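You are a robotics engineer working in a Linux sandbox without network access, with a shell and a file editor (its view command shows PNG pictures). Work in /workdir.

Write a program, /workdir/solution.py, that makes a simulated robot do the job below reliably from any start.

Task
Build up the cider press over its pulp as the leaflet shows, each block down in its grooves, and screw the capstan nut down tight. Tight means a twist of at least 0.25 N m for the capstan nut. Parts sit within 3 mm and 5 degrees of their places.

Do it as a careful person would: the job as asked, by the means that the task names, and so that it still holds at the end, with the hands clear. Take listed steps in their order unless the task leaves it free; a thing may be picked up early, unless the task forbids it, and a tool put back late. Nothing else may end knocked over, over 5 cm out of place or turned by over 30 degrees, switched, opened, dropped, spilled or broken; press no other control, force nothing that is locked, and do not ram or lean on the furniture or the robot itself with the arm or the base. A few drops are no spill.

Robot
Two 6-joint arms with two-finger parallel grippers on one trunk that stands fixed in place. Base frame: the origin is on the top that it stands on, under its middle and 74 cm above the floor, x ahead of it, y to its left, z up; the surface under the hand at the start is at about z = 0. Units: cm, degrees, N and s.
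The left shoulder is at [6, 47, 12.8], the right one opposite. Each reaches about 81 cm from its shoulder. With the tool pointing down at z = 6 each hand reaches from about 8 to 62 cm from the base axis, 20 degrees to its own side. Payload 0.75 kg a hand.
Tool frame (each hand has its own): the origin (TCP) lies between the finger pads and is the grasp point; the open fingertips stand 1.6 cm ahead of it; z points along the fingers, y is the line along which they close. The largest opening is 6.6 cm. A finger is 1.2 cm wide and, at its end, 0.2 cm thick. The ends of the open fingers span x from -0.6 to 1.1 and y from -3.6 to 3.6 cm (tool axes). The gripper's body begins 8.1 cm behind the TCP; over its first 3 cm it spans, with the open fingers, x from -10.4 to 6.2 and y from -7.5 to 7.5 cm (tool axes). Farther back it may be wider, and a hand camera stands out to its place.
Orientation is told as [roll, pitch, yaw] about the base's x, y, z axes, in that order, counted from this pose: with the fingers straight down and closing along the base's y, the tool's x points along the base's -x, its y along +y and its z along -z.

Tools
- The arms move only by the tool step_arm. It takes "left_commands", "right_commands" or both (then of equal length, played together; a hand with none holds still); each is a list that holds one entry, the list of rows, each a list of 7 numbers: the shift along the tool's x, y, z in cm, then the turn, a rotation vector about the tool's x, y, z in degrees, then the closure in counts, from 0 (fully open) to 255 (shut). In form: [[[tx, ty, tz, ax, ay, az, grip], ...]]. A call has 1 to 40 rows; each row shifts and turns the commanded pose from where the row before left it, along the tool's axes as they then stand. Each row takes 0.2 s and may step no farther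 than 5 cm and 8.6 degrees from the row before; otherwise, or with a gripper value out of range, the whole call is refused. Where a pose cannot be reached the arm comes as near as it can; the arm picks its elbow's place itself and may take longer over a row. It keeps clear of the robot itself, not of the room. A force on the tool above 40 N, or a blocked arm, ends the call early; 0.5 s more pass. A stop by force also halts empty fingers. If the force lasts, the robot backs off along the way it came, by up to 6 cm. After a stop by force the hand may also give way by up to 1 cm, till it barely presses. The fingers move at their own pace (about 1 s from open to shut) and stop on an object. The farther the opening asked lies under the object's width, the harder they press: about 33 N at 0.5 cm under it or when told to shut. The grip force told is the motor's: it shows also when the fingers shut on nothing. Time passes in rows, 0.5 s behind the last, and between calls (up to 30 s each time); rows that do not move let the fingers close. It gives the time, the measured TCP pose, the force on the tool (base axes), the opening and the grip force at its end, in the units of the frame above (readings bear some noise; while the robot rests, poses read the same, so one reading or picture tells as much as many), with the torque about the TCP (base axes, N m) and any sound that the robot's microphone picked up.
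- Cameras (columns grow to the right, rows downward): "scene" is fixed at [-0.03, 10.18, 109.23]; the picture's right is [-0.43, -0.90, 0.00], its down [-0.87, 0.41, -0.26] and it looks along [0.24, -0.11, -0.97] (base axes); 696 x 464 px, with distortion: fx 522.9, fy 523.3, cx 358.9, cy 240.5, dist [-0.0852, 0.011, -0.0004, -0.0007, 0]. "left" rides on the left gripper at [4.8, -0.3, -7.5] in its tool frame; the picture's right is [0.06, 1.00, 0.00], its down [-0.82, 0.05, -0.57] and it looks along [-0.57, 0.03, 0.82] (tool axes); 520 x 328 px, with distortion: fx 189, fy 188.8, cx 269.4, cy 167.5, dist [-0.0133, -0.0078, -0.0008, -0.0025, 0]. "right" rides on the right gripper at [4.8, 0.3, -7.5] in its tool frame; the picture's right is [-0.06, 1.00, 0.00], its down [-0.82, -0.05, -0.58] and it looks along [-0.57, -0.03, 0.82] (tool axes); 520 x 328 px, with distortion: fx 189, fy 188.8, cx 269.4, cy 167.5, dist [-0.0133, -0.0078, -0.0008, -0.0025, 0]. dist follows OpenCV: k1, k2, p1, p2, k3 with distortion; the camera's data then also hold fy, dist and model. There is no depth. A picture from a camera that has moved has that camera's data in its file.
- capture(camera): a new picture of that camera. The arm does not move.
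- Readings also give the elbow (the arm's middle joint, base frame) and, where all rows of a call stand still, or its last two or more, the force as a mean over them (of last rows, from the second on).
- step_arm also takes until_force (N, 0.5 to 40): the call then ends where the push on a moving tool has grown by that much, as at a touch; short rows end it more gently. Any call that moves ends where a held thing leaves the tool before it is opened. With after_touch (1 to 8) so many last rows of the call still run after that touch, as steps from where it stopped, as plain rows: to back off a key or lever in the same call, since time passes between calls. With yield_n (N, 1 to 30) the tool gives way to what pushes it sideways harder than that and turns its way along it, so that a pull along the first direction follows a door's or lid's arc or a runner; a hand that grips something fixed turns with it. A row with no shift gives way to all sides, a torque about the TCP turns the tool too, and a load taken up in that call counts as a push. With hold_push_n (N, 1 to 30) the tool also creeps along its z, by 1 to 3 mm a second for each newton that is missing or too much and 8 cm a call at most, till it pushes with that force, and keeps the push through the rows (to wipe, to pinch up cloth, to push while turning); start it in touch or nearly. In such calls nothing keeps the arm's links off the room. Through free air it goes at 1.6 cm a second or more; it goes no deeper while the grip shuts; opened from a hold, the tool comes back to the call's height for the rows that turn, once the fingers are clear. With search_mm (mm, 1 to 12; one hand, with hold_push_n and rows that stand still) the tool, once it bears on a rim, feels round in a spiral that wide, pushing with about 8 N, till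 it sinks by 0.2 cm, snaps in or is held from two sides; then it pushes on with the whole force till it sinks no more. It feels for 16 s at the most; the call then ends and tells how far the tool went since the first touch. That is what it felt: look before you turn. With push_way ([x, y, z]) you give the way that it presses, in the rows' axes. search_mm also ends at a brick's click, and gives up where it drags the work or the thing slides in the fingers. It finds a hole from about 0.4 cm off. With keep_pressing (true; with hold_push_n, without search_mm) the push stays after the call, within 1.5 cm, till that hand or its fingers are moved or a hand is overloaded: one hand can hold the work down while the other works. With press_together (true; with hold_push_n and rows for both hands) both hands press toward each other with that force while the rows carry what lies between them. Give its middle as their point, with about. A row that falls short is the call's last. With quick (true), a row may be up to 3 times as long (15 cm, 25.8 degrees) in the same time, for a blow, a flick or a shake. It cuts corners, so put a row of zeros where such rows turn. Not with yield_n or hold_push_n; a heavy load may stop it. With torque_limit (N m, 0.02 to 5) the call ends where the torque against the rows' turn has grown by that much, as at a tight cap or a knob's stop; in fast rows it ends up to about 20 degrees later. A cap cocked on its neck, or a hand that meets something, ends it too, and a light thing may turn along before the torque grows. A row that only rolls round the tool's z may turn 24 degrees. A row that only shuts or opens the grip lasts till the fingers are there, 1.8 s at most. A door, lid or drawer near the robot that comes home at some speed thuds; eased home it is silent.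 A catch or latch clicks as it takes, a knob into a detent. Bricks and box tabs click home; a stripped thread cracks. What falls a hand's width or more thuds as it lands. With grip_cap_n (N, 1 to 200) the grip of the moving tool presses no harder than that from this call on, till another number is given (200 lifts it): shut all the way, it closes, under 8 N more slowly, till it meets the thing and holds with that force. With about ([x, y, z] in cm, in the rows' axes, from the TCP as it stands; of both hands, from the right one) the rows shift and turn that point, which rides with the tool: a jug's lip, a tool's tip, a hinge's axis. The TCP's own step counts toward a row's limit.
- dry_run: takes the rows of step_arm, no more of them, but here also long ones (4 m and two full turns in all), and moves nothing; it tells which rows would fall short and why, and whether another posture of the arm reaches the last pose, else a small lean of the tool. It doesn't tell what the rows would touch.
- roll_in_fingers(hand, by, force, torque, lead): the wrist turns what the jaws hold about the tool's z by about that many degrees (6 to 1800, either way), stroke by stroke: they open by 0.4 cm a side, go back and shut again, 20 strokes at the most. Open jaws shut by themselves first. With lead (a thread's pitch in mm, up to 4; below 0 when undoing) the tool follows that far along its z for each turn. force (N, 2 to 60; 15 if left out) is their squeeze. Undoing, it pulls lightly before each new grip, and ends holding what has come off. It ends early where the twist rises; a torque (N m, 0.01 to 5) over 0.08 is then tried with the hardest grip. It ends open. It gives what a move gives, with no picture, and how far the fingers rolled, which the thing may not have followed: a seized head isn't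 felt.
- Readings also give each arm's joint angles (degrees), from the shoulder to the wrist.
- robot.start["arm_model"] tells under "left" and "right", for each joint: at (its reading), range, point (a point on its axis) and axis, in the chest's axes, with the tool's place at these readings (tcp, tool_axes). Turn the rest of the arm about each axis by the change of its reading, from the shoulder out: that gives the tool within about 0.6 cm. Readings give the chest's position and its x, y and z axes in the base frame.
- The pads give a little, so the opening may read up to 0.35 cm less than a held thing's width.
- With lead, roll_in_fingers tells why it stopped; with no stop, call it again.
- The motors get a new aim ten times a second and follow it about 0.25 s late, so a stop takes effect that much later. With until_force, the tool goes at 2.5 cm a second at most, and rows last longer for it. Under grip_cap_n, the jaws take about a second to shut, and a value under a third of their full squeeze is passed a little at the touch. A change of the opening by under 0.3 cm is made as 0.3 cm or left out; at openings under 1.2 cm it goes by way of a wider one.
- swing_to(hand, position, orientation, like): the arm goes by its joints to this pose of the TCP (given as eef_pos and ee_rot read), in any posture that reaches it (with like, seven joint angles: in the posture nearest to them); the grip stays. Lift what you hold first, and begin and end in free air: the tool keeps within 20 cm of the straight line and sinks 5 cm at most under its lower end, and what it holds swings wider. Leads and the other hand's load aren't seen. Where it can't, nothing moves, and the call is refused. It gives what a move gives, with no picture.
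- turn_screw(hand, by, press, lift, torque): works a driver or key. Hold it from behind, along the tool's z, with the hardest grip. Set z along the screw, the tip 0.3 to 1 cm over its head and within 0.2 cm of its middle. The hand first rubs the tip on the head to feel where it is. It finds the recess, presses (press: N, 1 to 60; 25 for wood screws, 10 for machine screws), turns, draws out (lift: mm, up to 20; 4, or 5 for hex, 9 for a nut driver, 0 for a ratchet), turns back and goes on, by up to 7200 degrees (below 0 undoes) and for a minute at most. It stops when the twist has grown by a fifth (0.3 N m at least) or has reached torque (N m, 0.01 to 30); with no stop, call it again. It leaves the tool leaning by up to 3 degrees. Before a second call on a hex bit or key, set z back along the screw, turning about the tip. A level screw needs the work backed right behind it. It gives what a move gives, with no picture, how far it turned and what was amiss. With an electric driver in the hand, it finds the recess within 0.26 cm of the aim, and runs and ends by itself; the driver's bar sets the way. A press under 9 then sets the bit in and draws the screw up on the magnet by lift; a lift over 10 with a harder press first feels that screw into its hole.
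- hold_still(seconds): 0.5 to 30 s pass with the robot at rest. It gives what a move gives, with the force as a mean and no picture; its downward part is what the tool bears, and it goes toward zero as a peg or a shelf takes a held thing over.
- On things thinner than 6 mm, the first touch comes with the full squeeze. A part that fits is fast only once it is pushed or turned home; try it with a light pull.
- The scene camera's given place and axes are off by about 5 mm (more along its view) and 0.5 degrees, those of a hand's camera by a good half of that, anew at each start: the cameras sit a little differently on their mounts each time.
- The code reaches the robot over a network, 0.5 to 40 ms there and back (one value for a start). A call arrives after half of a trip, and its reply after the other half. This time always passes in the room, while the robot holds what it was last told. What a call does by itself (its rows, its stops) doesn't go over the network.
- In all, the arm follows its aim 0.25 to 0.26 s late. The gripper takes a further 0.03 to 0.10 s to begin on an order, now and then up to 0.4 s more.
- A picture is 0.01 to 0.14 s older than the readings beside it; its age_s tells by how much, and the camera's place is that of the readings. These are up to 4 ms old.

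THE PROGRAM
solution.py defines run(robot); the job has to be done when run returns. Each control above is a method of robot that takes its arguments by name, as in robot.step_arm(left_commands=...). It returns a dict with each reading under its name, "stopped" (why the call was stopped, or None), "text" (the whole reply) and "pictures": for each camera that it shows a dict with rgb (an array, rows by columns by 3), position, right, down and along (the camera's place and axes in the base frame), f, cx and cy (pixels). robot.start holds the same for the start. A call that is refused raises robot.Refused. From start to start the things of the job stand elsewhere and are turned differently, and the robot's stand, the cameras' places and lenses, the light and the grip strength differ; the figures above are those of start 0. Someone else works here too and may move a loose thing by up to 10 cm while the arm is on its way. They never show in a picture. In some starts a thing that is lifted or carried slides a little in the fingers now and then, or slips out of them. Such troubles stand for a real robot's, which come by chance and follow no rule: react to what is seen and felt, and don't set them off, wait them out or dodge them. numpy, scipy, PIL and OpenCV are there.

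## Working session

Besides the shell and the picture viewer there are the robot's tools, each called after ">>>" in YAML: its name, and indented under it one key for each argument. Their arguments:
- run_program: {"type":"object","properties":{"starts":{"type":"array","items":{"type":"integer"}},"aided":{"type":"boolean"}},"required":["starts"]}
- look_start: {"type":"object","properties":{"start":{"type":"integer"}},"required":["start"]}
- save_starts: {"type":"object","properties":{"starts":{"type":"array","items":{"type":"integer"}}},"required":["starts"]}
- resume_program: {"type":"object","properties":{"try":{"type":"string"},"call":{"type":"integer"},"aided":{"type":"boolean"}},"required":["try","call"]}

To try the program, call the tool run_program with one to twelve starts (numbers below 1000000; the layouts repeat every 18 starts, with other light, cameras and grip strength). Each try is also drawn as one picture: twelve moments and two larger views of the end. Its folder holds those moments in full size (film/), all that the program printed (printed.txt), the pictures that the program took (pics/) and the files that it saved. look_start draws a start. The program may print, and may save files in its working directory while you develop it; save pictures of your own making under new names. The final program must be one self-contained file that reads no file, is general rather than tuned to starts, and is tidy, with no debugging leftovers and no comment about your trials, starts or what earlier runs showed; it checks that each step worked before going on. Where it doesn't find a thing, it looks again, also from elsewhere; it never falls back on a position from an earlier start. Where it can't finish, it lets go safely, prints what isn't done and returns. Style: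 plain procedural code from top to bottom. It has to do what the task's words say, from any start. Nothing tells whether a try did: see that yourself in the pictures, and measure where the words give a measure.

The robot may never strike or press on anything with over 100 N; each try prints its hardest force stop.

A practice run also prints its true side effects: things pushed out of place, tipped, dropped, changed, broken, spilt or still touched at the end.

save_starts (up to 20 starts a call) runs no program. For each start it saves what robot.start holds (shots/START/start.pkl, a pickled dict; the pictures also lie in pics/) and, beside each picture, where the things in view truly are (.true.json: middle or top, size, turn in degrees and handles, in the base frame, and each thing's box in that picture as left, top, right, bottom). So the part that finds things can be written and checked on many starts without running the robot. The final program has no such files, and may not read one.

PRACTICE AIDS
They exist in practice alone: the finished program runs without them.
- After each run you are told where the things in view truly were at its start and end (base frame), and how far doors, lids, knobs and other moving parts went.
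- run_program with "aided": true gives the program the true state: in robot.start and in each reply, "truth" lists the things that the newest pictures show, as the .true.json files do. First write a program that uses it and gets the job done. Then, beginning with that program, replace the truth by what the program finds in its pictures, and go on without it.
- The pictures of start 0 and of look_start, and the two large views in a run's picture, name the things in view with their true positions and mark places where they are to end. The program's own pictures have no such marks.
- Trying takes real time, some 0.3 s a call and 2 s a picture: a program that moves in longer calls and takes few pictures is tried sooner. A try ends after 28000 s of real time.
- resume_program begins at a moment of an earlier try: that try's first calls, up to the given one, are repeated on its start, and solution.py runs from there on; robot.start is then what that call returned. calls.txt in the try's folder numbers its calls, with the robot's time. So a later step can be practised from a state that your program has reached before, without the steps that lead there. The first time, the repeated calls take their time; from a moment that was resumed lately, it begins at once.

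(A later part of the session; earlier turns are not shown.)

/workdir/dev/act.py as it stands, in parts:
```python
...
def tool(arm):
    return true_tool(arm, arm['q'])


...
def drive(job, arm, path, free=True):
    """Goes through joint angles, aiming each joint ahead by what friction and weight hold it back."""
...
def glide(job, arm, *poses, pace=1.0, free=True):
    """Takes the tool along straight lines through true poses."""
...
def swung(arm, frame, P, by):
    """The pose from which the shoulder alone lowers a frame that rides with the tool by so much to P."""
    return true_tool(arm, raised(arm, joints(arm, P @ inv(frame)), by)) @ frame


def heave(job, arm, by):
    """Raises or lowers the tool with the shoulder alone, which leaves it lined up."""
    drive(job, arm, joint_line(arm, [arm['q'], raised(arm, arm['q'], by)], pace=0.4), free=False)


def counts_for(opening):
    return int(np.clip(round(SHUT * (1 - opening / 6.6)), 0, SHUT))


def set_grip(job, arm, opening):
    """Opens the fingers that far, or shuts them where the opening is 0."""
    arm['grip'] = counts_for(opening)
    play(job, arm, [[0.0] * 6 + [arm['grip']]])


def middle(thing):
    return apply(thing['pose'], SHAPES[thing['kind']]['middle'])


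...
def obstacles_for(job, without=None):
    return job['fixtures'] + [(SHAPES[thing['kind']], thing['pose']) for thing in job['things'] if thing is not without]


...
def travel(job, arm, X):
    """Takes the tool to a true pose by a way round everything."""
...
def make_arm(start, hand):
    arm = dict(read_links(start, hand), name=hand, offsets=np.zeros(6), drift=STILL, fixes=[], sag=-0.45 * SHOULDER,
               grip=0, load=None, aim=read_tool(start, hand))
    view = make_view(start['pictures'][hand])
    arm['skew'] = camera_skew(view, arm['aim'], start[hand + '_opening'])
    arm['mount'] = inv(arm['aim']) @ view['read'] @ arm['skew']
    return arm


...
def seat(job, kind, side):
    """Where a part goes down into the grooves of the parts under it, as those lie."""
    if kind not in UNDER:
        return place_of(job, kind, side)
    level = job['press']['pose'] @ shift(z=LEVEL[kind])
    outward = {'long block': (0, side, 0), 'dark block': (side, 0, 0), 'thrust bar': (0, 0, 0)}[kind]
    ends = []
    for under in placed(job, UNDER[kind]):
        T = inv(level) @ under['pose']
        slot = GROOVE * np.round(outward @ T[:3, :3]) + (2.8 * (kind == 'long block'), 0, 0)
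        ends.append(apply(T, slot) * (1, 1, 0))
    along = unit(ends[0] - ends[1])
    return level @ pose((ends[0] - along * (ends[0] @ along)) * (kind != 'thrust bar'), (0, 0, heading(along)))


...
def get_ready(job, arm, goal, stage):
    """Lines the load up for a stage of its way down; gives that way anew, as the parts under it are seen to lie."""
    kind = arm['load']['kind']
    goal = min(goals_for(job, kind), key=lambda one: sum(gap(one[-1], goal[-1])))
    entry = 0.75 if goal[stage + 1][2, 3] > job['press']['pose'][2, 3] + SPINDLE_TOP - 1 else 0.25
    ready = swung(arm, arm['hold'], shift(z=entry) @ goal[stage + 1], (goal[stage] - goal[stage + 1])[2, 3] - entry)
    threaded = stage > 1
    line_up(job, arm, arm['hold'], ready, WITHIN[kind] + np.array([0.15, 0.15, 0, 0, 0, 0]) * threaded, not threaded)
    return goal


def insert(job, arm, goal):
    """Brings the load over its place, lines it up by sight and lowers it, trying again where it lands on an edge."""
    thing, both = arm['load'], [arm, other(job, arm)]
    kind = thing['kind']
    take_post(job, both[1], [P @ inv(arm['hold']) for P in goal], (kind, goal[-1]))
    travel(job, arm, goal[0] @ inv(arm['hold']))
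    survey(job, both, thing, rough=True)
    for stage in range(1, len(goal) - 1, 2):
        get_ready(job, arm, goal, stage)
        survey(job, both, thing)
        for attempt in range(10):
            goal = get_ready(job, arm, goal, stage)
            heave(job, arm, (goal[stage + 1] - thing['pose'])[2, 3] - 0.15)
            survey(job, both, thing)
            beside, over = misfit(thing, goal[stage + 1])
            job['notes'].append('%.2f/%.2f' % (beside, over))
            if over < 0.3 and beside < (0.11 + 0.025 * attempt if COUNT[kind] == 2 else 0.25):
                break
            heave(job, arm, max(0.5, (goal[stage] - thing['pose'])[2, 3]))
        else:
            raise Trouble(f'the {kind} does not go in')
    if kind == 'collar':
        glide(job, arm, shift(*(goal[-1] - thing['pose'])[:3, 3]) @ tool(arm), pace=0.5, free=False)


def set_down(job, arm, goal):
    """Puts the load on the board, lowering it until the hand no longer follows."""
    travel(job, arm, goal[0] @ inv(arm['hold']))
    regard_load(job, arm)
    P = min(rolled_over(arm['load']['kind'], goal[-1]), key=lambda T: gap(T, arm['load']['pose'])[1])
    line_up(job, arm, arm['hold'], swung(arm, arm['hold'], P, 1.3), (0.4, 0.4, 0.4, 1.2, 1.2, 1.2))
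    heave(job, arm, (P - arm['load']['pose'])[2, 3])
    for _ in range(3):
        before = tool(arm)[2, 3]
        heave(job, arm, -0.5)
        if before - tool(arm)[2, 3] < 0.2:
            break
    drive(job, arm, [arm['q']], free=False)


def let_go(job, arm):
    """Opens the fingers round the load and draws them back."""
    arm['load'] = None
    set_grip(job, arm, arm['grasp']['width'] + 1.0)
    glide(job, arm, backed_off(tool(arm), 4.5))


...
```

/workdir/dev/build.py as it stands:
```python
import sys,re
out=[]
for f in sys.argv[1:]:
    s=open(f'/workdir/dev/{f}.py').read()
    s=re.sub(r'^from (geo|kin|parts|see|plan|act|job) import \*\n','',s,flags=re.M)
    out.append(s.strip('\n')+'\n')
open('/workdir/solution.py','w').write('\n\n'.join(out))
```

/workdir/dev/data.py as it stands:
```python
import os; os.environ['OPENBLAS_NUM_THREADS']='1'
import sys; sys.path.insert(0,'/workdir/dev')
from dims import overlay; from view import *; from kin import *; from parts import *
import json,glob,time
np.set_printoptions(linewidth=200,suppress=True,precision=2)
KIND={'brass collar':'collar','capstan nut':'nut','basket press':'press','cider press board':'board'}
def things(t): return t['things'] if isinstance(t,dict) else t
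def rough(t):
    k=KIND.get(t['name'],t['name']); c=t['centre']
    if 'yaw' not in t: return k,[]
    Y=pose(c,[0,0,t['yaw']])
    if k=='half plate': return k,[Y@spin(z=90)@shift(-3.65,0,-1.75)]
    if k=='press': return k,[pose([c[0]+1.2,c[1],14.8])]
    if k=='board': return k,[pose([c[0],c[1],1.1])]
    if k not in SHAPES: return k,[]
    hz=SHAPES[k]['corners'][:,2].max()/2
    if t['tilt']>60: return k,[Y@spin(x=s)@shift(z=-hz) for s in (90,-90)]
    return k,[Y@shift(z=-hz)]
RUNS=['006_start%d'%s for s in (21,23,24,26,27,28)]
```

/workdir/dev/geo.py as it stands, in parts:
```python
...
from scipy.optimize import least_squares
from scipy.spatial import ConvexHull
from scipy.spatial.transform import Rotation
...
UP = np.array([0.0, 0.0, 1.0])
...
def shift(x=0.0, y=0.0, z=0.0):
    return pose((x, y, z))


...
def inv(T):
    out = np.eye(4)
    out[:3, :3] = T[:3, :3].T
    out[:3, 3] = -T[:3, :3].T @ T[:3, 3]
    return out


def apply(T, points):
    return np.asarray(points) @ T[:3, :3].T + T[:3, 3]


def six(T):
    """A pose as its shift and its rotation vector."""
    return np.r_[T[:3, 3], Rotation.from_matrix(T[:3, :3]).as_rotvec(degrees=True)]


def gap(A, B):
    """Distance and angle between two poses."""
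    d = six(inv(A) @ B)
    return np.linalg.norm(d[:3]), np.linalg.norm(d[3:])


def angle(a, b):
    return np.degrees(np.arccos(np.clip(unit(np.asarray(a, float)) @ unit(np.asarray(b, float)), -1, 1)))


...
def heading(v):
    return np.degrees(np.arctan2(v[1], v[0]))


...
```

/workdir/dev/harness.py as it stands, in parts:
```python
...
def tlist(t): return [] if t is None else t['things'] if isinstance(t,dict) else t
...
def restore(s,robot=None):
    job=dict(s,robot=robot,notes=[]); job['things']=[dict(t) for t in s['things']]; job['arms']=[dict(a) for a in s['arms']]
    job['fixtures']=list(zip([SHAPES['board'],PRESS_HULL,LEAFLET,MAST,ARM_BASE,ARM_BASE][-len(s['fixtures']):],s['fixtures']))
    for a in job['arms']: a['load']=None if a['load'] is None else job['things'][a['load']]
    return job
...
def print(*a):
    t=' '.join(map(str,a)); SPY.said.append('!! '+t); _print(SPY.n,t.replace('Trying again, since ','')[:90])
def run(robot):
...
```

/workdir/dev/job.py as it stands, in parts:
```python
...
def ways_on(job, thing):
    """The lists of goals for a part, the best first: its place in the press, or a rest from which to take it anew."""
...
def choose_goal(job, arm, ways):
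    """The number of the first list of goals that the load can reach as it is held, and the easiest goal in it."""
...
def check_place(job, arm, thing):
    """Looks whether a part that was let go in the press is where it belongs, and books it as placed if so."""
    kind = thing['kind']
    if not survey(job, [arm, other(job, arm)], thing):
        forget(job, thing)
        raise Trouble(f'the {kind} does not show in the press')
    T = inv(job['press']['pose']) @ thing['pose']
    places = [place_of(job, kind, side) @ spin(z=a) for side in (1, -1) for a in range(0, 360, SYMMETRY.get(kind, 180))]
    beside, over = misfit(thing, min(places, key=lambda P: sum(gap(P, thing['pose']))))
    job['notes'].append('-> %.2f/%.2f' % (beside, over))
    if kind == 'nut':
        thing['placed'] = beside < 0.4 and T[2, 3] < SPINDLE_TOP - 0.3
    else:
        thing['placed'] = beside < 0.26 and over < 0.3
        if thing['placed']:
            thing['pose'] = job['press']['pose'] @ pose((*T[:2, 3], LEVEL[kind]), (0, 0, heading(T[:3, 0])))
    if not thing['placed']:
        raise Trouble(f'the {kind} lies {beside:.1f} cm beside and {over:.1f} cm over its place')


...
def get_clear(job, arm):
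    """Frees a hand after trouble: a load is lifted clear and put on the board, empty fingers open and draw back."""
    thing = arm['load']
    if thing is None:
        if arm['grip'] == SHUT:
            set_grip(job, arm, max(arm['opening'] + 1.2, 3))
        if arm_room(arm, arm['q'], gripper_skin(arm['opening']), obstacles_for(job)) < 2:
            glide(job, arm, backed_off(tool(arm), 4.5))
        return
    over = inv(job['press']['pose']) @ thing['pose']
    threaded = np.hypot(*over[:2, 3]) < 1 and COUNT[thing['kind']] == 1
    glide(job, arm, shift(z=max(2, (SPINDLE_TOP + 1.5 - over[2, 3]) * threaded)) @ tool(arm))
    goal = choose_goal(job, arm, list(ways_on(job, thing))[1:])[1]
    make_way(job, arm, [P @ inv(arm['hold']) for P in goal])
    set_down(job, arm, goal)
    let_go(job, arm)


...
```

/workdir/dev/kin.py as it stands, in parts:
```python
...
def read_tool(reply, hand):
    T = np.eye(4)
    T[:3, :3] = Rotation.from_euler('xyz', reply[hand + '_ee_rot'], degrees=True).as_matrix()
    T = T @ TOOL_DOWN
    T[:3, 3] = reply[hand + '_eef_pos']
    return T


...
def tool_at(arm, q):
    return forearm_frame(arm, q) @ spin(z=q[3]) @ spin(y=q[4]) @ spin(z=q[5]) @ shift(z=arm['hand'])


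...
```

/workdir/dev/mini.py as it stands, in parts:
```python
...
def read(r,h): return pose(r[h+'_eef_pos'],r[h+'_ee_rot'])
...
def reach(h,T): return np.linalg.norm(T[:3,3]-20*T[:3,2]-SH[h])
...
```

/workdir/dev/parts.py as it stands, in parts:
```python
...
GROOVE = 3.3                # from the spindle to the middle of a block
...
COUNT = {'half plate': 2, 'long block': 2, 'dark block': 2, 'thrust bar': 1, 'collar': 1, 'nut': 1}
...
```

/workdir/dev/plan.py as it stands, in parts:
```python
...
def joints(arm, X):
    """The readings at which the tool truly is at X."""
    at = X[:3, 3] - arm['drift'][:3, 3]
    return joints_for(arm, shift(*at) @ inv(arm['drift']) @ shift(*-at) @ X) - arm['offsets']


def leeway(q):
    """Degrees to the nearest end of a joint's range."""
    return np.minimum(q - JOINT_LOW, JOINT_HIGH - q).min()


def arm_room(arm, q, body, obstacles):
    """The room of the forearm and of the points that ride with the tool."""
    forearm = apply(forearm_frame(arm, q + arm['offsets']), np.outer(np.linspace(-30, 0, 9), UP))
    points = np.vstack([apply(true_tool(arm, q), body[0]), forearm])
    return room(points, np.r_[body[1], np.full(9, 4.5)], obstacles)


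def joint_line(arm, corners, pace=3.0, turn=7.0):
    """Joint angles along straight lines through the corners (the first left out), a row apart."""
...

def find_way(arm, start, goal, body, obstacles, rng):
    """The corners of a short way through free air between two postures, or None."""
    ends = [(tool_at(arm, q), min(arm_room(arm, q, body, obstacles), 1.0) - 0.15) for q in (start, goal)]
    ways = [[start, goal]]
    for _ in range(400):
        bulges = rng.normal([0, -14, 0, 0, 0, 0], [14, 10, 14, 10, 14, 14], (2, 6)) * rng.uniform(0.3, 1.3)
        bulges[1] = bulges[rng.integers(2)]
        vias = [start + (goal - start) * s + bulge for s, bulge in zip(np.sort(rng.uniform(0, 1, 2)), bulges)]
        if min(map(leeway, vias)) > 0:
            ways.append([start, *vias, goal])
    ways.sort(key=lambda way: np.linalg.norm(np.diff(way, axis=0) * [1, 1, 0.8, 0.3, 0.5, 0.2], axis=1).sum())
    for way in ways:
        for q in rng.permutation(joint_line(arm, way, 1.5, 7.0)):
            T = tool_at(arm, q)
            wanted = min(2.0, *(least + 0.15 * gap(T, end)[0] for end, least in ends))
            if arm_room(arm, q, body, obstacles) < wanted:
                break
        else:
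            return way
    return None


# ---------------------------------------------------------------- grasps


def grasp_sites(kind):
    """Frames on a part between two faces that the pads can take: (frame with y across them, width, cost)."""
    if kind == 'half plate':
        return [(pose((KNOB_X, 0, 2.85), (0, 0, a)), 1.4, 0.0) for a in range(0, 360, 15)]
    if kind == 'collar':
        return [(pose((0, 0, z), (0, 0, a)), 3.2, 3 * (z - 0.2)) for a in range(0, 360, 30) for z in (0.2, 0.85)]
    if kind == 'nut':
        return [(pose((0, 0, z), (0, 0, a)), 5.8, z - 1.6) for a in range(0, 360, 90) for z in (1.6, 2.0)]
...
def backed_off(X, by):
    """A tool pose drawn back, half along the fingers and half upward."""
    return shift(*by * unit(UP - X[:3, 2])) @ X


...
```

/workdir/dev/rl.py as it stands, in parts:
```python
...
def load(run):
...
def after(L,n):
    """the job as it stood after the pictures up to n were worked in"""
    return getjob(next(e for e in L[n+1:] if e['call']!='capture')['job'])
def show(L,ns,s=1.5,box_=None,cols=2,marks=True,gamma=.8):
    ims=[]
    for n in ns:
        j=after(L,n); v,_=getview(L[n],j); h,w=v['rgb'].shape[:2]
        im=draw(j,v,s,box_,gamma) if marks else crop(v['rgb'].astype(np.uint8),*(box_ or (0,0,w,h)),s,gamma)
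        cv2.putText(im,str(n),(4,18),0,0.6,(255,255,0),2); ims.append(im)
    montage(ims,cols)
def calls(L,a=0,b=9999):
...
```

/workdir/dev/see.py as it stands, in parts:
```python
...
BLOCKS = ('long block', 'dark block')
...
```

```bash
cd /workdir/dev; export OPENBLAS_NUM_THREADS=1
python3 - <<'E'
def sub(f,*pairs):
    s=open(f).read()
    for a,b in pairs:
        assert s.count(a)==1,(f,a,s.count(a)); s=s.replace(a,b)
    open(f,'w').write(s)
s=open('plan.py').read()
old=s[s.index("def find_way("):s.index("# ---------------------------------------------------------------- grasps")]
new='''def find_way(arm, start, goal, body, obstacles, rng):
    """The corners of a short way through free air between two postures, or None.

    Postures are drawn at random round the straight way, and the shortest chain of them is tried link by link.
    """
    ends = [(tool_at(arm, q), min(arm_room(arm, q, body, obstacles), 1.0) - 0.15) for q in (start, goal)]

    def free(q):
        wanted = min(2.0, *(least + 0.15 * gap(tool_at(arm, q), end)[0] for end, least in ends))
        return arm_room(arm, q, body, obstacles) >= wanted
    for count in (0, 80, 200, 400):
        bulges = rng.normal([0, -14, 0, 0, 0, 0], [14, 10, 14, 10, 14, 14], (count, 6)) * rng.uniform(0.1, 1.4, (count, 1))
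        drawn = start + (goal - start) * rng.uniform(-0.3, 1.3, (count, 1)).clip(0, 1) + bulges
        nodes = np.array([start, goal] + [q for q in drawn if leeway(q) > 0 and free(q)])
        lengths, tried = np.linalg.norm((nodes[:, None] - nodes) * [1, 1, 0.8, 0.3, 0.5, 0.2], axis=2) + 3, set()
        for _ in range(1 + 2 * count):
            onward, way = dijkstra(lengths, indices=1, return_predecessors=True)[1], [0]
            while onward[way[-1]] >= 0:
                way.append(onward[way[-1]])
            for a, b in sorted(set(zip(way, way[1:])) - tried):
                tried.add((a, b))
                if not all(map(free, rng.permutation(joint_line(arm, nodes[[a, b]], 1.5, 7.0)))):
                    lengths[a, b] = lengths[b, a] = 0
                    break
            else:
                if way[-1] == 1:
                    return list(nodes[way])
                break
    return None


'''
sub('plan.py',(old,new))
sub('geo.py',("from scipy.spatial import ConvexHull","from scipy.sparse.csgraph import dijkstra\nfrom scipy.spatial import ConvexHull"))
sub('act.py',
('''def counts_for(opening):''','''def draw_back(job, arm, X):
    """Takes the tool straight up and away to X, or with the shoulder alone where X is out of reach."""
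    if leeway(joints(arm, X)) > -5:
        glide(job, arm, X)
    else:
        heave(job, arm, (X - tool(arm))[2, 3])


def relax(job, arm):
    """Aims the arm at where it is, so that it no longer presses on anything."""
    drive(job, arm, [arm['q']], free=False)


def counts_for(opening):'''),
("    ready = swung(arm, arm['hold'], shift(z=entry) @ goal[stage + 1], (goal","    landing = shift(*-arm['overshoot'], entry) @ goal[stage + 1]\n    ready = swung(arm, arm['hold'], landing, (goal"),
("grip=0, load=None, aim=read_tool(start, hand))","overshoot=np.zeros(2), grip=0, load=None, aim=read_tool(start, hand))"),
("(goal[stage + 1] - thing['pose'])[2, 3] - 0.15)","(goal[stage + 1] - thing['pose'])[2, 3] - 0.03)"),
("            if over < 0.3 and beside < (0.11 + 0.025 * attempt if COUNT[kind] == 2 else 0.25):\n",
 "            if COUNT[kind] == 2:\n                arm['overshoot'] = arm['overshoot'] + 0.3 * np.clip((thing['pose'] - goal[-1])[:2, 3], -0.15, 0.15)\n"
 "            if over < 0.3 and beside < (0.09 + 0.02 * attempt if kind in BLOCKS else 0.13 + 0.02 * attempt if COUNT[kind] == 2 else 0.25):\n"),
("            break\n    drive(job, arm, [arm['q']], free=False)\n","            break\n"),
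("    arm['load'] = None\n    set_grip(job, arm, arm['grasp']['width'] + 1.0)\n    glide(job, arm, backed_off(tool(arm), 4.5))",
 "    relax(job, arm)\n    arm['load'] = None\n    set_grip(job, arm, arm['grasp']['width'] + 1.0)\n    draw_back(job, arm, backed_off(tool(arm), 4.5))"),
("            drive(job, arm, [arm['q']], free=False)\n            return\n","            return relax(job, arm)\n"),
("        ends.append(apply(T, slot) * (1, 1, 0))\n","        end, due = apply(T, slot) * (1, 1, 0), np.round(apply(T, slot) / 0.55) * (0.55, 0.55, 0)\n        ends.append(end + np.clip(due - end, -0.05, 0.05))\n"),
("slot = GROOVE * np.round(outward @ T[:3, :3]) + (2.8 * (kind == 'long block'), 0, 0)","slot = GROOVE * (np.round(outward @ T[:3, :3]) + (kind == 'long block', 0, 0))"),
("np.round(apply(T, slot) / 0.55) * (0.55, 0.55, 0)","np.round(apply(T, slot) / GROOVE) * (GROOVE, GROOVE, 0)"),
)
sub('job.py',
("obstacles_for(job)) < 2:\n            glide(job, arm, backed_off(tool(arm), 4.5))","obstacles_for(job)) < 1:\n            draw_back(job, arm, backed_off(tool(arm), 4.5))"),
("    glide(job, arm, shift(z=max(2,","    draw_back(job, arm, shift(z=max(2,"),
("thing['placed'] = beside < 0.26 and over < 0.3","thing['placed'] = beside < min(0.28, (0.18 if kind in BLOCKS else 0.24) + 0.04 * job['troubles']) and over < 0.3"),
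)
E
cat > sub.py <<'E'
def sub(f,*pairs):
    s=open(f).read()
    for a,b in pairs:
        assert s.count(a)==1,(f,a,s.count(a)); s=s.replace(a,b)
    open(f,'w').write(s)
def between(f,a,b):
    s=open(f).read(); i=s.index(a); return s[i:s.index(b,i)] if b else s[i:]
E
python3 - <<'E'
from rl import *
L=load('020:13')
j=restore(L[104]['job']); R=j['arms'][1]; Lf=j['arms'][0]; th=R['load']
n,goal=choose_goal(j,R,ways_on(j,th))
act.drive=lambda j,a,p:print(len(p))
fw=act.find_way
def f(*a):
    t=time.time(); w=fw(*a); print(np.array(w).round() if w else None,time.time()-t); return w
act.find_way=f
for k in range(4): travel(j,R,goal[0]@inv(R['hold']))
print([six(inv(j['press']['pose'])@seat(j,'long block',s)) for s in(1,-1)])
E
```

```text
[[ 83.  20. 109. -57.  57. 112.]
 [ 78.  15.  81. -54.  79. 100.]
 [ 78.  28.  55. -57.  77.  86.]
 [ 80.  41.  44. -46.  75.  77.]
 [ 78.  48.  38. -46.  83.  74.]] 2.780224323272705
18
[[ 83.  20. 109. -57.  57. 112.]
 [ 84.  14.  93. -58.  78.  99.]
 [ 74.  29.  49. -49.  77.  74.]
 [ 81.  47.  37. -48.  82.  73.]
 [ 78.  48.  38. -46.  83.  74.]] 3.02968692779541
19
[[ 83.  20. 109. -57.  57. 112.]
 [ 83.  18. 109. -57.  58. 113.]
 [ 76.  20.  78. -64.  80. 117.]
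 [ 84.  30.  52. -46.  70.  67.]
 [ 78.  48.  38. -46.  83.  74.]] 3.6632401943206787
20
[[ 83.  20. 109. -57.  57. 112.]
 [ 82.  18. 109. -57.  61. 115.]
 [ 85.  13.  82. -45.  77.  73.]
 [ 80.  32.  44. -43.  81.  71.]
 [ 78.  43.  37. -46.  79.  70.]
 [ 78.  48.  38. -46.  83.  74.]] 4.378904581069946
17
[array([ -0.  ,   3.3 ,   0.18,   0.  ,   0.  , 180.  ]), array([ -0.  ,  -3.3 ,   0.18,   0.  ,   0.  , 180.  ])]
```

```bash
cd /workdir/dev; python3 build.py geo kin parts see plan act job harness; cd ..; python3 -c "import solution"
```

```text
(no output)
```

>>> run_program:
  starts: [38,39,41,42,43,45]
  aided: true

```text
start 38: the program ran to its end; ended at 1103 s after 470 calls; force stops 0; side effects: none; picture: runs/021_start38/film.png
truly, at the start (base frame, cm): half plate middle [21.5, 23.1, 2.9], turned -116.0 degrees; half plate middle [39.2, 22.0, 2.9], turned -90.0 degrees; long block middle [24.8, -14.1, 2.4], turned -9.0 degrees; long block middle [46.7, -25.4, 2.4], turned -18.0 degrees; dark block middle [24.4, -30.2, 2.4], turned -70.0 degrees; dark block middle [41.7, -15.2, 2.4], turned 136.0 degrees; thrust bar middle [31.0, 35.0, 2.7], turned 0.0 degrees; brass collar middle [38.0, -30.5, 2.4], turned -90.0 degrees; capstan nut middle [26.2, -41.2, 1.7], turned 64.0 degrees; basket press middle [32.8, 0.5, 11.9], turned -90.0 degrees; cider press board middle [34.0, 0.5, 1.3], turned -90.0 degrees; cider press leaflet middle [63.0, 10.9, 13.3], turned -92.0 degrees
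truly, at the end (base frame, cm): half plate middle [37.6, 0.5, 15.5], turned -90.0 degrees; half plate middle [30.4, 0.5, 15.5], turned 90.0 degrees; long block middle [34.1, -2.7, 16.3], turned 0.0 degrees; long block middle [34.1, 3.8, 16.3], turned 0.0 degrees; dark block middle [30.8, 0.5, 18.3], turned -90.0 degrees; dark block middle [37.4, 0.5, 18.3], turned 90.0 degrees; thrust bar middle [34.0, 0.5, 19.7], turned -180.0 degrees; brass collar middle [34.0, 0.6, 20.6], turned -165.0 degrees; capstan nut middle [26.1, -41.2, 1.7], turned 64.0 degrees; yellow t-shirt middle [42.8, 60.9, 3.3], its own corners (two of the hem, then the upper outer ends) [[41.3, 56.5, 0.1], [40.9, 62.0, 0.1], [40.9, 70.8, 0.1], [48.0, 56.4, 0.1]], the middle of its top edge [43.0, 63.9, 5.7], 19% lying open
197 the dark block does not lie as it seemed.
315 no nut is to be seen.
334 no nut is to be seen.
353 no nut is to be seen.
372 no nut is to be seen.
391 no nut is to be seen.
410 no nut is to be seen.
429 no nut is to be seen.
448 no nut is to be seen.
467 no nut is to be seen.
469 Not done: a nut is not in its place, the nut is not tight.
calls 470 cpu 521

start 39: the program ran to its end; ended at 2492 s after 361 calls; force stops 0; side effects: none; picture: runs/021_start39/film.png
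truly, at the start (base frame, cm): half plate middle [20.2, 20.7, 2.9], turned 158.0 degrees; half plate middle [41.7, 19.7, 2.9], turned -113.0 degrees; long block middle [16.0, 1.3, 1.0], turned 94.0 degrees; long block middle [44.4, -26.2, 2.4], turned 90.0 degrees; dark block middle [26.5, -22.0, 2.4], turned 0.0 degrees; dark block middle [47.3, -7.7, 2.4], turned 104.0 degrees; thrust bar middle [31.0, 35.0, 2.7], turned 0.0 degrees; brass collar middle [38.0, -30.5, 2.4], turned -90.0 degrees; capstan nut middle [23.8, -33.3, 2.3], turned 61.0 degrees; basket press middle [32.8, 0.5, 11.9], turned -90.0 degrees; cider press board middle [34.0, 0.5, 1.3], turned -90.0 degrees; cider press leaflet middle [62.2, 11.5, 13.3], turned -90.0 degrees
truly, at the end (base frame, cm): half plate middle [30.3, 0.6, 15.5], turned 90.0 degrees; half plate middle [37.6, 0.5, 15.5], turned -90.0 degrees; long block middle [25.2, -17.3, 6.3], turned -88.0 degrees; long block middle [34.0, -2.7, 16.3], turned 0.0 degrees; dark block middle [26.5, -22.0, 2.4], turned 0.0 degrees; dark block middle [47.3, -7.7, 2.4], turned 104.0 degrees; thrust bar middle [31.0, 35.0, 2.7], turned 0.0 degrees; brass collar middle [38.0, -30.5, 2.4], turned -90.0 degrees; capstan nut middle [23.8, -33.3, 2.3], turned 61.0 degrees; yellow t-shirt middle [42.8, 60.9, 3.3], its own corners (two of the hem, then the upper outer ends) [[41.3, 56.5, 0.1], [40.9, 62.0, 0.1], [40.9, 70.8, 0.1], [48.0, 56.4, 0.1]], the middle of its top edge [43.0, 63.9, 5.7], 19% lying open
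113 the long block is not where it was.
177 the long block does not lie as it seemed.
199 the long block does not lie as it seemed.
223 the long block does not lie as it seemed.
247 the long block does not lie as it seemed.
271 the long block does not lie as it seemed.
295 the long block does not lie as it seemed.
317 the long block does not lie as it seemed.
358 the long block does not lie as it seemed.
360 Not done: a long block is not in its place, a dark block is not in its place, a dark block
calls 361 cpu 2426

start 41: the program ran to its end; ended at 1058 s after 434 calls; force stops 0; side effects: none; picture: runs/021_start41/film.png
truly, at the start (base frame, cm): half plate middle [22.0, 20.5, 2.9], turned -31.0 degrees; half plate middle [39.2, 22.0, 2.9], turned -90.0 degrees; long block middle [17.6, -33.5, 1.3], turned 88.0 degrees; long block middle [37.2, -38.3, 2.4], turned 140.0 degrees; dark block middle [26.0, -43.4, 1.0], turned 10.0 degrees; dark block middle [45.4, -21.0, 2.4], turned 156.0 degrees; thrust bar middle [31.0, 35.0, 2.7], turned 0.0 degrees; brass collar middle [38.0, -30.5, 2.4], turned -90.0 degrees; capstan nut middle [24.4, -28.9, 2.3], turned 77.0 degrees; yellow t-shirt middle [42.8, 60.9, 3.3], its own corners (two of the hem, then the upper outer ends) [[41.3, 56.5, 0.1], [40.9, 62.0, 0.1], [40.9, 70.8, 0.1], [48.0, 56.4, 0.1]], the middle of its top edge [43.0, 63.9, 5.7], 19% lying open; basket press middle [32.8, 0.5, 11.9], turned -90.0 degrees; cider press board middle [34.0, 0.5, 1.3], turned -90.0 degrees
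truly, at the end (base frame, cm): half plate middle [30.4, 0.5, 15.4], turned 90.0 degrees; half plate middle [37.7, 0.5, 15.4], turned -90.0 degrees; long block middle [33.8, -2.7, 16.3], turned 180.0 degrees; long block middle [34.0, 3.8, 16.3], turned 0.0 degrees; dark block middle [37.2, 0.5, 18.3], turned 89.0 degrees; dark block middle [30.6, 0.5, 18.3], turned 89.0 degrees; thrust bar middle [34.0, 0.4, 19.7], turned -180.0 degrees; brass collar middle [34.0, 0.5, 20.6], turned 163.0 degrees; capstan nut middle [34.0, 0.5, 22.1], turned -34.0 degrees; yellow t-shirt middle [42.8, 60.9, 3.3], its own corners (two of the hem, then the upper outer ends) [[41.3, 56.5, 0.1], [40.9, 62.0, 0.1], [40.9, 70.8, 0.1], [48.0, 56.4, 0.1]], the middle of its top edge [43.0, 63.9, 5.7], 19% lying open
433 The press is built up and the nut is tight (0.66 N m).
calls 434 cpu 456

start 42: the program ran to its end; ended at 955 s after 465 calls; force stops 0; side effects: none; picture: runs/021_start42/film.png
truly, at the start (base frame, cm): half plate middle [18.5, 21.6, 2.8], turned 16.0 degrees; half plate middle [42.2, 20.8, 2.9], turned 42.0 degrees; long block middle [24.4, -14.3, 2.4], turned 10.0 degrees; long block middle [49.3, -26.0, 2.4], turned -163.0 degrees; dark block middle [24.5, -38.4, 2.4], turned 87.0 degrees; dark block middle [45.2, -17.4, 2.4], turned -33.0 degrees; thrust bar middle [31.0, 35.0, 2.7], turned 0.0 degrees; brass collar middle [38.0, -30.5, 2.4], turned -90.0 degrees; capstan nut middle [16.9, -2.7, 1.4], turned 88.0 degrees; basket press middle [32.8, 0.5, 11.9], turned -90.0 degrees; cider press board middle [34.0, 0.5, 1.3], turned -90.0 degrees; cider press leaflet middle [63.4, 4.2, 13.3], turned -92.0 degrees
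truly, at the end (base frame, cm): half plate middle [30.3, 0.5, 15.5], turned 90.0 degrees; half plate middle [37.6, 0.5, 15.5], turned -90.0 degrees; long block middle [34.0, 3.8, 16.3], turned 0.0 degrees; long block middle [34.0, -2.7, 16.3], turned 180.0 degrees; dark block middle [30.7, 0.5, 18.3], turned -90.0 degrees; dark block middle [37.3, 0.5, 18.3], turned -90.0 degrees; thrust bar middle [34.0, 0.6, 19.7], turned -180.0 degrees; brass collar middle [34.1, 0.5, 20.6], turned 106.0 degrees; capstan nut middle [37.3, -21.7, 2.3], turned -25.0 degrees; yellow t-shirt middle [42.8, 60.9, 3.3], its own corners (two of the hem, then the upper outer ends) [[41.3, 56.5, 0.1], [40.9, 62.0, 0.1], [40.9, 70.8, 0.1], [48.0, 56.4, 0.1]], the middle of its top edge [43.0, 63.9, 5.7], 19% lying open
73 the long block slipped out of the right hand.
265 the collar slipped out of the right hand.
305 the nut slipped out of the right hand.
320 the right hand is held back.
367 the right arm cannot reach there.
368 the nut cannot be put anywhere as it is held.
373 the right hand is held back.
378 the right hand is held back.
427 the right hand is held back.
442 the right hand is held back.
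461 the right hand is held back.
464 Not done: a nut is not in its place, the nut is not tight.
calls 465 cpu 432

start 43: the program ran to its end; ended at 941 s after 394 calls; force stops 0; side effects: none; picture: runs/021_start43/film.png
truly, at the start (base frame, cm): half plate middle [17.8, 20.9, 2.7], turned 152.0 degrees; half plate middle [39.2, 22.0, 2.9], turned -90.0 degrees; long block middle [26.5, -15.5, 2.4], turned 0.0 degrees; long block middle [28.8, -38.0, 2.4], turned 180.0 degrees; dark block middle [19.1, -21.4, 2.4], turned -166.0 degrees; dark block middle [40.0, -15.5, 2.4], turned 0.0 degrees; thrust bar middle [31.0, 35.0, 2.7], turned 0.0 degrees; brass collar middle [38.0, -30.5, 2.4], turned -90.0 degrees; capstan nut middle [27.0, -31.5, 2.3], turned -90.0 degrees; basket press middle [32.8, 0.5, 11.9], turned -90.0 degrees; cider press board middle [34.0, 0.5, 1.3], turned -90.0 degrees; cider press leaflet middle [65.4, 0.8, 13.3], turned -89.0 degrees
truly, at the end (base frame, cm): half plate middle [30.4, 0.6, 15.4], turned 90.0 degrees; half plate middle [37.8, 0.5, 15.4], turned -90.0 degrees; long block middle [34.1, 3.9, 16.3], turned -1.0 degrees; long block middle [34.1, -2.7, 16.3], turned 0.0 degrees; dark block middle [30.8, 0.5, 18.3], turned -90.0 degrees; dark block middle [37.5, 0.4, 18.3], turned -90.0 degrees; thrust bar middle [34.1, 0.4, 19.7], turned -180.0 degrees; brass collar middle [34.1, 0.5, 20.6], turned -47.0 degrees; capstan nut middle [34.0, 0.5, 22.1], turned 114.0 degrees; yellow t-shirt middle [42.8, 60.9, 3.3], its own corners (two of the hem, then the upper outer ends) [[41.3, 56.5, 0.1], [40.9, 62.0, 0.1], [40.9, 70.8, 0.1], [48.0, 56.4, 0.1]], the middle of its top edge [43.0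, 63.9, 5.7], 19% lying open
393 The press is built up and the nut is tight (0.61 N m).
calls 394 cpu 394

start 45: the program ran to its end; ended at 1028 s after 462 calls; force stops 0; side effects: none; picture: runs/021_start45/film.png
truly, at the start (base frame, cm): half plate middle [24.1, 19.9, 2.9], turned -141.0 degrees; half plate middle [40.7, 20.8, 2.9], turned -80.0 degrees; long block middle [16.6, -2.1, 1.0], turned -85.0 degrees; long block middle [36.4, -23.0, 2.4], turned -39.0 degrees; dark block middle [17.4, -26.8, 2.1], turned 5.0 degrees; dark block middle [51.9, -13.1, 1.0], turned 93.0 degrees; thrust bar middle [31.0, 35.0, 2.7], turned 0.0 degrees; brass collar middle [38.0, -30.5, 2.4], turned -90.0 degrees; capstan nut middle [20.0, -37.6, 2.3], turned 176.0 degrees; basket press middle [32.8, 0.5, 11.9], turned -90.0 degrees; cider press board middle [34.0, 0.5, 1.3], turned -90.0 degrees; cider press leaflet middle [63.4, 1.5, 13.3], turned -91.0 degrees
truly, at the end (base frame, cm): half plate middle [30.4, 0.5, 15.5], turned 90.0 degrees; half plate middle [37.7, 0.5, 15.4], turned -90.0 degrees; long block middle [34.1, 3.8, 16.3], turned 180.0 degrees; long block middle [34.0, -2.7, 16.3], turned 180.0 degrees; dark block middle [30.8, 0.5, 18.3], turned 90.0 degrees; dark block middle [37.3, 0.4, 18.3], turned 90.0 degrees; thrust bar middle [34.1, 0.4, 19.7], turned -180.0 degrees; brass collar middle [34.0, 0.4, 20.6], turned -23.0 degrees; capstan nut middle [34.0, 0.5, 22.1], turned -95.0 degrees; yellow t-shirt middle [42.8, 60.9, 3.3], its own corners (two of the hem, then the upper outer ends) [[41.3, 56.5, 0.1], [40.9, 62.0, 0.1], [40.9, 70.8, 0.1], [48.0, 56.4, 0.1]], the middle of its top edge [43.0, 63.9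, 5.7], 19% lying open
294 the fingers shut to 0.0 cm on the collar.
461 The press is built up and the nut is tight (0.62 N m).
calls 462 cpu 395
```

```bash
cd /workdir/dev; export OPENBLAS_NUM_THREADS=1; python3 rl.py 021 | grep -v 'Not done' | sed 's/Trying again, since//' | cut -c1-260; python3 a2.py 021_start41 021_start43
```

```text
== 021_start38
 find_pre@1 take_pos@4
 approach@8 pick@10 insert(L half plate)@17 0.04/0.11 -> 0.04/-0.02
 approach@36 pick@38 insert(L half plate)@44 0.10/0.12 -> 0.01/-0.01
 approach@61 pick@63 insert(R long block)@69 0.06/0.11 -> 0.06/0.03
 approach@89 pick@91 set_down(R long block)@97
 approach@105 pick@107 insert(R long block)@113 0.09/0.01 0.05/-0.03 -> 0.06/-0.02
 approach@134 pick@136 insert(R dark block)@142 0.11/0.07 0.14/0.12 0.05/0.10 -> 0.08/0.08
 approach@176
!!  the dark block does not lie as it seemed.
 pick@202 insert(R dark block)@210 0.08/0.03 -> 0.09/0.02
 approach@228 pick@230 insert(L thrust bar)@236 0.12/0.38 0.11/0.35 0.11/0.08 0.07/0.10 -> 0.13/0.19
 approach@270 pick@272 insert(R collar)@278 0.07/0.13 -> 0.05/0.09
 approach@297
!!  no nut is to be seen.
!!  no nut is to be seen.
!!  no nut is to be seen.
!!  no nut is to be seen.
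!!  no nut is to be seen.
!!  no nut is to be seen.
!!  no nut is to be seen.
!!  no nut is to be seen.
!!  no nut is to be seen.
 leave@468
 @470
== 021_start39
 find_pre@1 take_pos@4
 approach@8 pick@10 insert(L half plate)@16 0.11/0.08 -> 0.14/0.01
 approach@36 pick@38 insert(L half plate)@44 0.15/1.22 0.17/0.08 0.05/0.12 -> 0.04/-0.01
 approach@77 pick@79 insert(R long block)@85 0.00/0.07 -> 0.10/0.05
 approach@108 pick@112
!!  the long block is not where it was.
 approach@114 pick@120 set_down(R long block)@127
 approach@135 pick@137 set_down(R long block)@144
 approach@152
!!  the long block does not lie as it seemed.
!!  the long block does not lie as it seemed.
!!  the long block does not lie as it seemed.
!!  the long block does not lie as it seemed.
!!  the long block does not lie as it seemed.
!!  the long block does not lie as it seemed.
!!  the long block does not lie as it seemed.
!!  the long block does not lie as it seemed.
 leave@359
 @361
== 021_start41
 find_pre@1 take_pos@4
 approach@8 pick@10 insert(L half plate)@16 0.03/-0.08 -> 0.03/-0.01
 approach@34 pick@36 insert(L half plate)@43 0.06/0.21 -> 0.05/0.00
 approach@61 pick@68 insert(R long block)@74 0.09/0.05 -> 0.05/0.02
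 approach@91 pick@95 insert(R long block)@101 0.04/-0.01 -> 0.03/-0.02
 approach@126 pick@128 insert(R dark block)@134 0.03/0.09 -> 0.09/0.13
 approach@150 pick@152 set_down(R dark block)@158
 approach@166 pick@172 set_down(R dark block)@178
 approach@186 pick@188 insert(R dark block)@194 0.12/0.04 0.16/0.03 0.21/0.28 0.09/0.40 0.07/-0.04 -> 0.11/-0.02
 approach@241 pick@243 insert(L thrust bar)@249 0.09/0.22 0.06/0.20 -> 0.10/0.15
 approach@275 pick@277 insert(R collar)@283 0.11/0.05 -> 0.01/0.12
 approach@304 pick@306 insert(R nut)@312 0.04/-0.11 -> 0.06/1.25 screw_do@335 1.14/0.03 0.99/0.02 0.86/0.00 0.72/0.04 0.58/0.07 0.44/0.00 0.30/0.03 0.16/0.05 0.04/0.66 leave@432
!! The press is built up and the nut is tight (0.66 N m).
 @434
== 021_start42
 find_pre@1 take_pos@4
 approach@8 pick@10 insert(L half plate)@16 0.08/-0.03 -> 0.05/-0.01
 approach@35 pick@37 insert(L half plate)@43 0.03/0.10 -> 0.03/-0.03
 approach@67 pick@69
!!  the long block slipped out of the right hand.
 get_clea@74
 approach@75 pick@77 insert(R long block)@83 0.13/0.16 0.08/-0.01 -> 0.10/-0.05
 approach@106 pick@110 insert(R long block)@116 0.06/0.05 -> 0.08/-0.04
 approach@131 pick@133 insert(R dark block)@139 0.05/0.11 -> 0.07/0.12
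 approach@163 pick@168 insert(R dark block)@174 0.09/0.24 0.05/0.05 -> 0.01/0.01
 approach@201 pick@203 insert(L thrust bar)@209 0.05/0.75 0.25/0.67 0.23/0.67 0.22/0.77 0.12/0.20 0.04/0.15 -> 0.08/0.12
 approach@255 pick@261
!!  the collar slipped out of the right hand.
 get_clea@266
 approach@267 pick@271 insert(R collar)@277 0.06/0.05 -> 0.06/0.05
 approach@294 pick@296 insert(R nut)@303
!!  the nut slipped out of the right hand.
 get_clea@306
 approach@307 pick@317
!!  the right hand is held back.
 get_clea@321
 approach@322 pick@324 insert(R nut)@339 0.79/0.09
!!  the right arm cannot reach there.
 get_clea@368
!!  the nut cannot be put anywhere as it is held.
!!  the right hand is held back.
!!  the right hand is held back.
 approach@396 pick@416
!!  the right hand is held back.
 get_clea@428
 approach@429 pick@431
!!  the right hand is held back.
 get_clea@443
 approach@444 pick@450
!!  the right hand is held back.
 leave@462
 @465
== 021_start43
 find_pre@1 take_pos@4
 approach@8 pick@10 insert(L half plate)@17 0.04/-0.04 -> 0.02/-0.05
 approach@32 pick@34 insert(L half plate)@40 0.03/0.08 -> 0.12/-0.01
 approach@61 pick@63 insert(R long block)@70 0.16/0.01 0.09/0.00 -> 0.13/-0.01
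 approach@97 pick@103 insert(R long block)@110 0.06/-0.01 -> 0.11/-0.00
 approach@133 pick@135 insert(R dark block)@141 0.02/0.06 -> 0.04/0.09
 approach@163 pick@180 insert(R dark block)@186 0.07/0.06 -> 0.11/-0.01
 approach@208 pick@210 insert(L thrust bar)@216 0.14/-0.36 0.12/0.13 -> 0.10/0.09
 approach@240 pick@242 insert(R collar)@248 0.08/0.14 -> 0.05/0.06
 approach@270 pick@272 insert(R nut)@279 0.02/-0.21 -> 0.02/1.18 screw_do@306 1.17/-0.01 1.00/0.06 0.87/0.04 0.73/0.05 0.59/0.08 0.45/0.13 0.31/0.07 0.17/0.61 leave@392
!! The press is built up and the nut is tight (0.61 N m).
 @394
== 021_start45
 find_pre@1 take_pos@4
 approach@8 pick@10 insert(L half plate)@16 0.01/0.09 -> 0.02/-0.04
 approach@31 pick@33 insert(L half plate)@39 0.08/0.06 -> 0.08/0.00
 approach@57 pick@59 insert(R long block)@66 0.08/0.08 -> 0.13/-0.01
 approach@83 pick@85 set_down(R long block)@95
 approach@103 pick@106 insert(R long block)@112 0.02/0.07 -> 0.01/-0.02
 approach@145 pick@147 insert(R dark block)@153 0.17/0.10 0.08/0.08 -> 0.11/0.10
 approach@191 pick@193 set_down(R dark block)@200
 approach@208 pick@210 insert(R dark block)@216 0.14/0.10 0.18/0.13 0.16/0.18 0.04/0.20 -> 0.04/0.01
 approach@252 pick@254 insert(L thrust bar)@260 0.15/0.12 0.16/0.38 0.17/0.28 -> 0.15/0.14
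 approach@289 pick@291
!!  the fingers shut to 0.0 cm on the collar.
 get_clea@295
 approach@297 pick@299 insert(R collar)@306 0.12/0.12 -> 0.20/0.09
 approach@329 pick@331 insert(R nut)@337 0.06/0.10 -> 0.10/1.22 screw_do@364 1.16/0.02 0.99/0.02 0.85/0.06 0.71/0.04 0.56/-0.00 0.43/0.06 0.29/0.03 0.14/0.38 0.02/0.62 leave@460
!! The press is built up and the nut is tight (0.62 N m).
 @462
== 021_start41
  h-1+0 *2,2(0) 5,0 8,-3 5,1 2,-2 6,-1 4,1 3,-8 11,1 5,0
  h+1+0 *4,4(-1) 6,2 3,4 4,0 7,1 8,-3 9,3 4,0 5,3
  l+0-1 *-1,9(0) -3,2 0,-2 3,3 -17,3 -20,7 -22,7 -24,3
  l+0+1 *1,-3(-1) 3,2 5,2 -4,-7 -2,-4 -2,2 -4,1
  d-1+0 *2,-3(-1) 8,-3 -7,-6 -9,-10 -4,-1 -11,-5
  d+1+0 *-8,-1(-1) -10,5 -14,-5 -11,-1 -12,-5
  t+0+0 *0,-6(0) 4,-9 5,-4 -2,-7
== 021_start43
  h-1+0 *-1,-4(0) -3,-1 -2,-1 1,10 4,12 3,9 0,8 0,7 4,9 -2,10
  h+1+0 *-2,-3(0) 9,-8 13,7 16,7 17,7 14,6 15,5 15,6 20,5
  l+0-1 *1,10(-0) 5,13 7,11 8,13 5,13 7,10 10,11 6,8
  l+0+1 *5,8(-0) 5,9 6,12 4,10 7,11 6,12 0,12
  d-1+0 *0,-2(0) 3,-1 1,0 4,-3 6,-2 2,0
  d+1+0 *7,-3(0) 9,-3 12,-5 15,-3 18,-8
  t+0+0 *1,-12(-0) 6,-8 11,-7 5,-9
```

```bash
cd /workdir/dev; export OPENBLAS_NUM_THREADS=1; cat >> rl.py <<'E'
def truth(L,n,kind):
    return [(t['centre'],t.get('yaw'),t.get('tilt')) for t in tlist(L[n]['reply'].get('truth')) if rough(t)[0]==kind]
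def track(L,a,b,kind):
    for e in L[a:b+1]:
        if e['call']=='capture' and L[e['n']+1]['call']!='capture':
            j=after(L,e['n']); print(e['n'],e['stack'][-4:-1],'true',truth(L,e['n'],kind) or truth(L,e['n']-1,kind),'est',[(middle(t).round(1).tolist(),round(heading(t['pose'][:3,0])),round(angle(t['pose'][:3,2],UP)),round(float(t['score']),2)) for t in j['things'] if t['kind']==kind and not t['placed']])
E
python3 - <<'E'
from rl import *
L=load('021:42'); calls(L,294,326); track(L,294,345,'nut')
show(L,[295,297,301,307+1,316,318][:6] if 0 else [e['n'] for e in L[294:324] if e['call']=='capture' and e['args']['camera']=='right'][-6:],1.3,cols=2)
E
```

```text
    -> 0.06/0.05
294 642.1 approach/travel r20 p[16.04, -3.56, 9.55] F[0 2 5] op6.58 
295  approach/look_about/look right
296 646.4 pick/line_up/glide r7 p[16.23, -2.55, 5.22] F[-1 -1  3] op6.58 
297  pick/look right
298 648.2 pick/line_up/glide r4 p[16.31, -2.07, 3.04] F[1 2 6] op6.58 
299 649.2 pick/line_up r2 p[16.19, -2.16, 2.99] F[ 0  1 -1] op6.58 
300 650.6 pick/set_grip r1 p[16.21, -2.16, 3.01] F[ 0 -1  1] op5.74 
301 652.4 pick/glide r6 p[16.36, -2.18, 7.09] F[  1   2 -10] op5.74 
302  pick/regard_load/look right
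303 656.4 insert/take_post/travel l12 p[26.59, 10.17, 26.6] F[  5 -10   3] op6.58 
304  insert/take_post/survey left
305 674.6 insert/travel r15 p[22.1, -7.08, 23.27] F[-1 -3 -4] op0.0 stopped in row 8 (right hand): the held thing left the tool; the commanded pose is now the measured one
    !! Trying again, since the nut slipped out of the right hand.
306 675.8 get_clear/set_grip r1 p[22.11, -7.05, 23.28] F[3 5 4] op3.0 
307 677.9 approach/seek/look_over r7 p[22.81, -9.22, 23.14] F[ -5 -12  -7] op6.6 
308  approach/seek/look_over right
309 683.0 approach/seek/look_over l8 p[22.41, 29.37, 24.18] F[ 6 -7  4] op6.58 
310  approach/seek/look_over left
311 687.5 approach/seek/look_over l9 p[43.26, 26.36, 23.37] F[-11   7  -7] op6.58 
312  approach/seek/look_over left
313 691.4 approach/seek/look_over r12 p[20.75, -9.95, 23.61] F[ 6 13  5] op6.6 
314  approach/seek/look_over right
315 698.6 approach/travel r13 p[11.88, -3.93, 8.85] F[ -1 -15  -1] op6.6 
316  approach/look_about/look right
317 702.2 pick/line_up/glide r8 p[12.05, -4.94, 3.92] F[1 3 5] op6.6 
318  pick/look right
319 703.8 pick/line_up/glide r5 p[12.07, -5.24, 2.82] F[0 3 4] op6.6 
320 704.7 pick/line_up r2 p[12.07, -5.26, 2.8] F[0 3 4] op6.6 
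    !! Trying again, since the right hand is held back.
321 706.4 get_clear/draw_back/glide r6 p[11.74, -3.93, 8.11] F[ 0  0 -6] op6.6 
322 714.1 approach/travel r27 p[12.58, -8.69, 9.0] F[ 2 11 -1] op6.6 
323  approach/look_about/look right
324 717.8 pick/line_up/glide r8 p[11.97, -7.81, 4.14] F[1 2 6] op6.6 
325 718.7 pick/line_up r2 p[11.93, -7.83, 4.0] F[-1 -4  4] op6.6 
326  pick/look right
295 ['bring', 'approach', 'look_about'] true [([16.9, -2.7, 1.4], 88.0, 8)] est [([17.8, -2.3, 1.4], 0, 7, 0.47)]
297 ['next_step', 'bring', 'pick'] true [([16.9, -2.7, 1.4], 88.0, 8)] est [([17.8, -2.3, 1.5], 0, 8, 0.47)]
302 ['bring', 'pick', 'regard_load'] true [([16.9, -2.7, 5.5], 88.0, 8)] est [([17.8, -2.3, 5.6], -1, 8, 0.47)]
304 ['insert', 'take_post', 'survey'] true [([16.9, -2.7, 5.7], 88.0, 8)] est [([17.8, -2.2, 5.8], -1, 8, 0.47)]
308 ['seek', 'look_over', 'look_about'] true [([12.3, -7.1, 1.2], -166.0, 180)] est []
310 ['seek', 'look_over', 'look_about'] true [([12.3, -7.1, 1.2], -166.0, 180)] est []
312 ['seek', 'look_over', 'look_about'] true [([12.3, -7.1, 1.2], -166.0, 180)] est []
314 ['seek', 'look_over', 'look_about'] true [([12.3, -7.1, 1.2], -166.0, 180)] est [([12.9, -6.8, 0.9], 12, 5, 0.39)]
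316 ['bring', 'approach', 'look_about'] true [([12.3, -7.1, 1.2], -166.0, 180)] est [([13.2, -7.0, 1.3], 14, 3, 0.49)]
318 ['next_step', 'bring', 'pick'] true [([12.3, -7.1, 1.2], -166.0, 180)] est [([13.2, -7.1, 1.4], 14, 4, 0.49)]
323 ['bring', 'approach', 'look_about'] true [([12.3, -7.1, 1.2], -166.0, 180)] est [([12.8, -7.0, 1.3], 14, 2, 0.56)]
326 ['next_step', 'bring', 'pick'] true [([12.3, -7.1, 1.2], -166.0, 180)] est [([12.9, -7.0, 1.3], 14, 2, 0.56)]
338 ['bring', 'pick', 'regard_load'] true [([12.1, -7.0, 5.5], -166.0, 179)] est [([12.8, -7.0, 6.1], 14, 5, 0.56)]
340 ['insert', 'take_post', 'survey'] true [([12.1, -6.9, 5.7], -166.0, 179)] est [([12.9, -6.8, 6.2], 14, 4, 0.56)]
343 ['bring', 'insert', 'survey'] true [([34.8, -0.1, 24.7], 179.0, 174)] est [([35.6, 0.3, 24.7], 0, 8, 0.56)]
```

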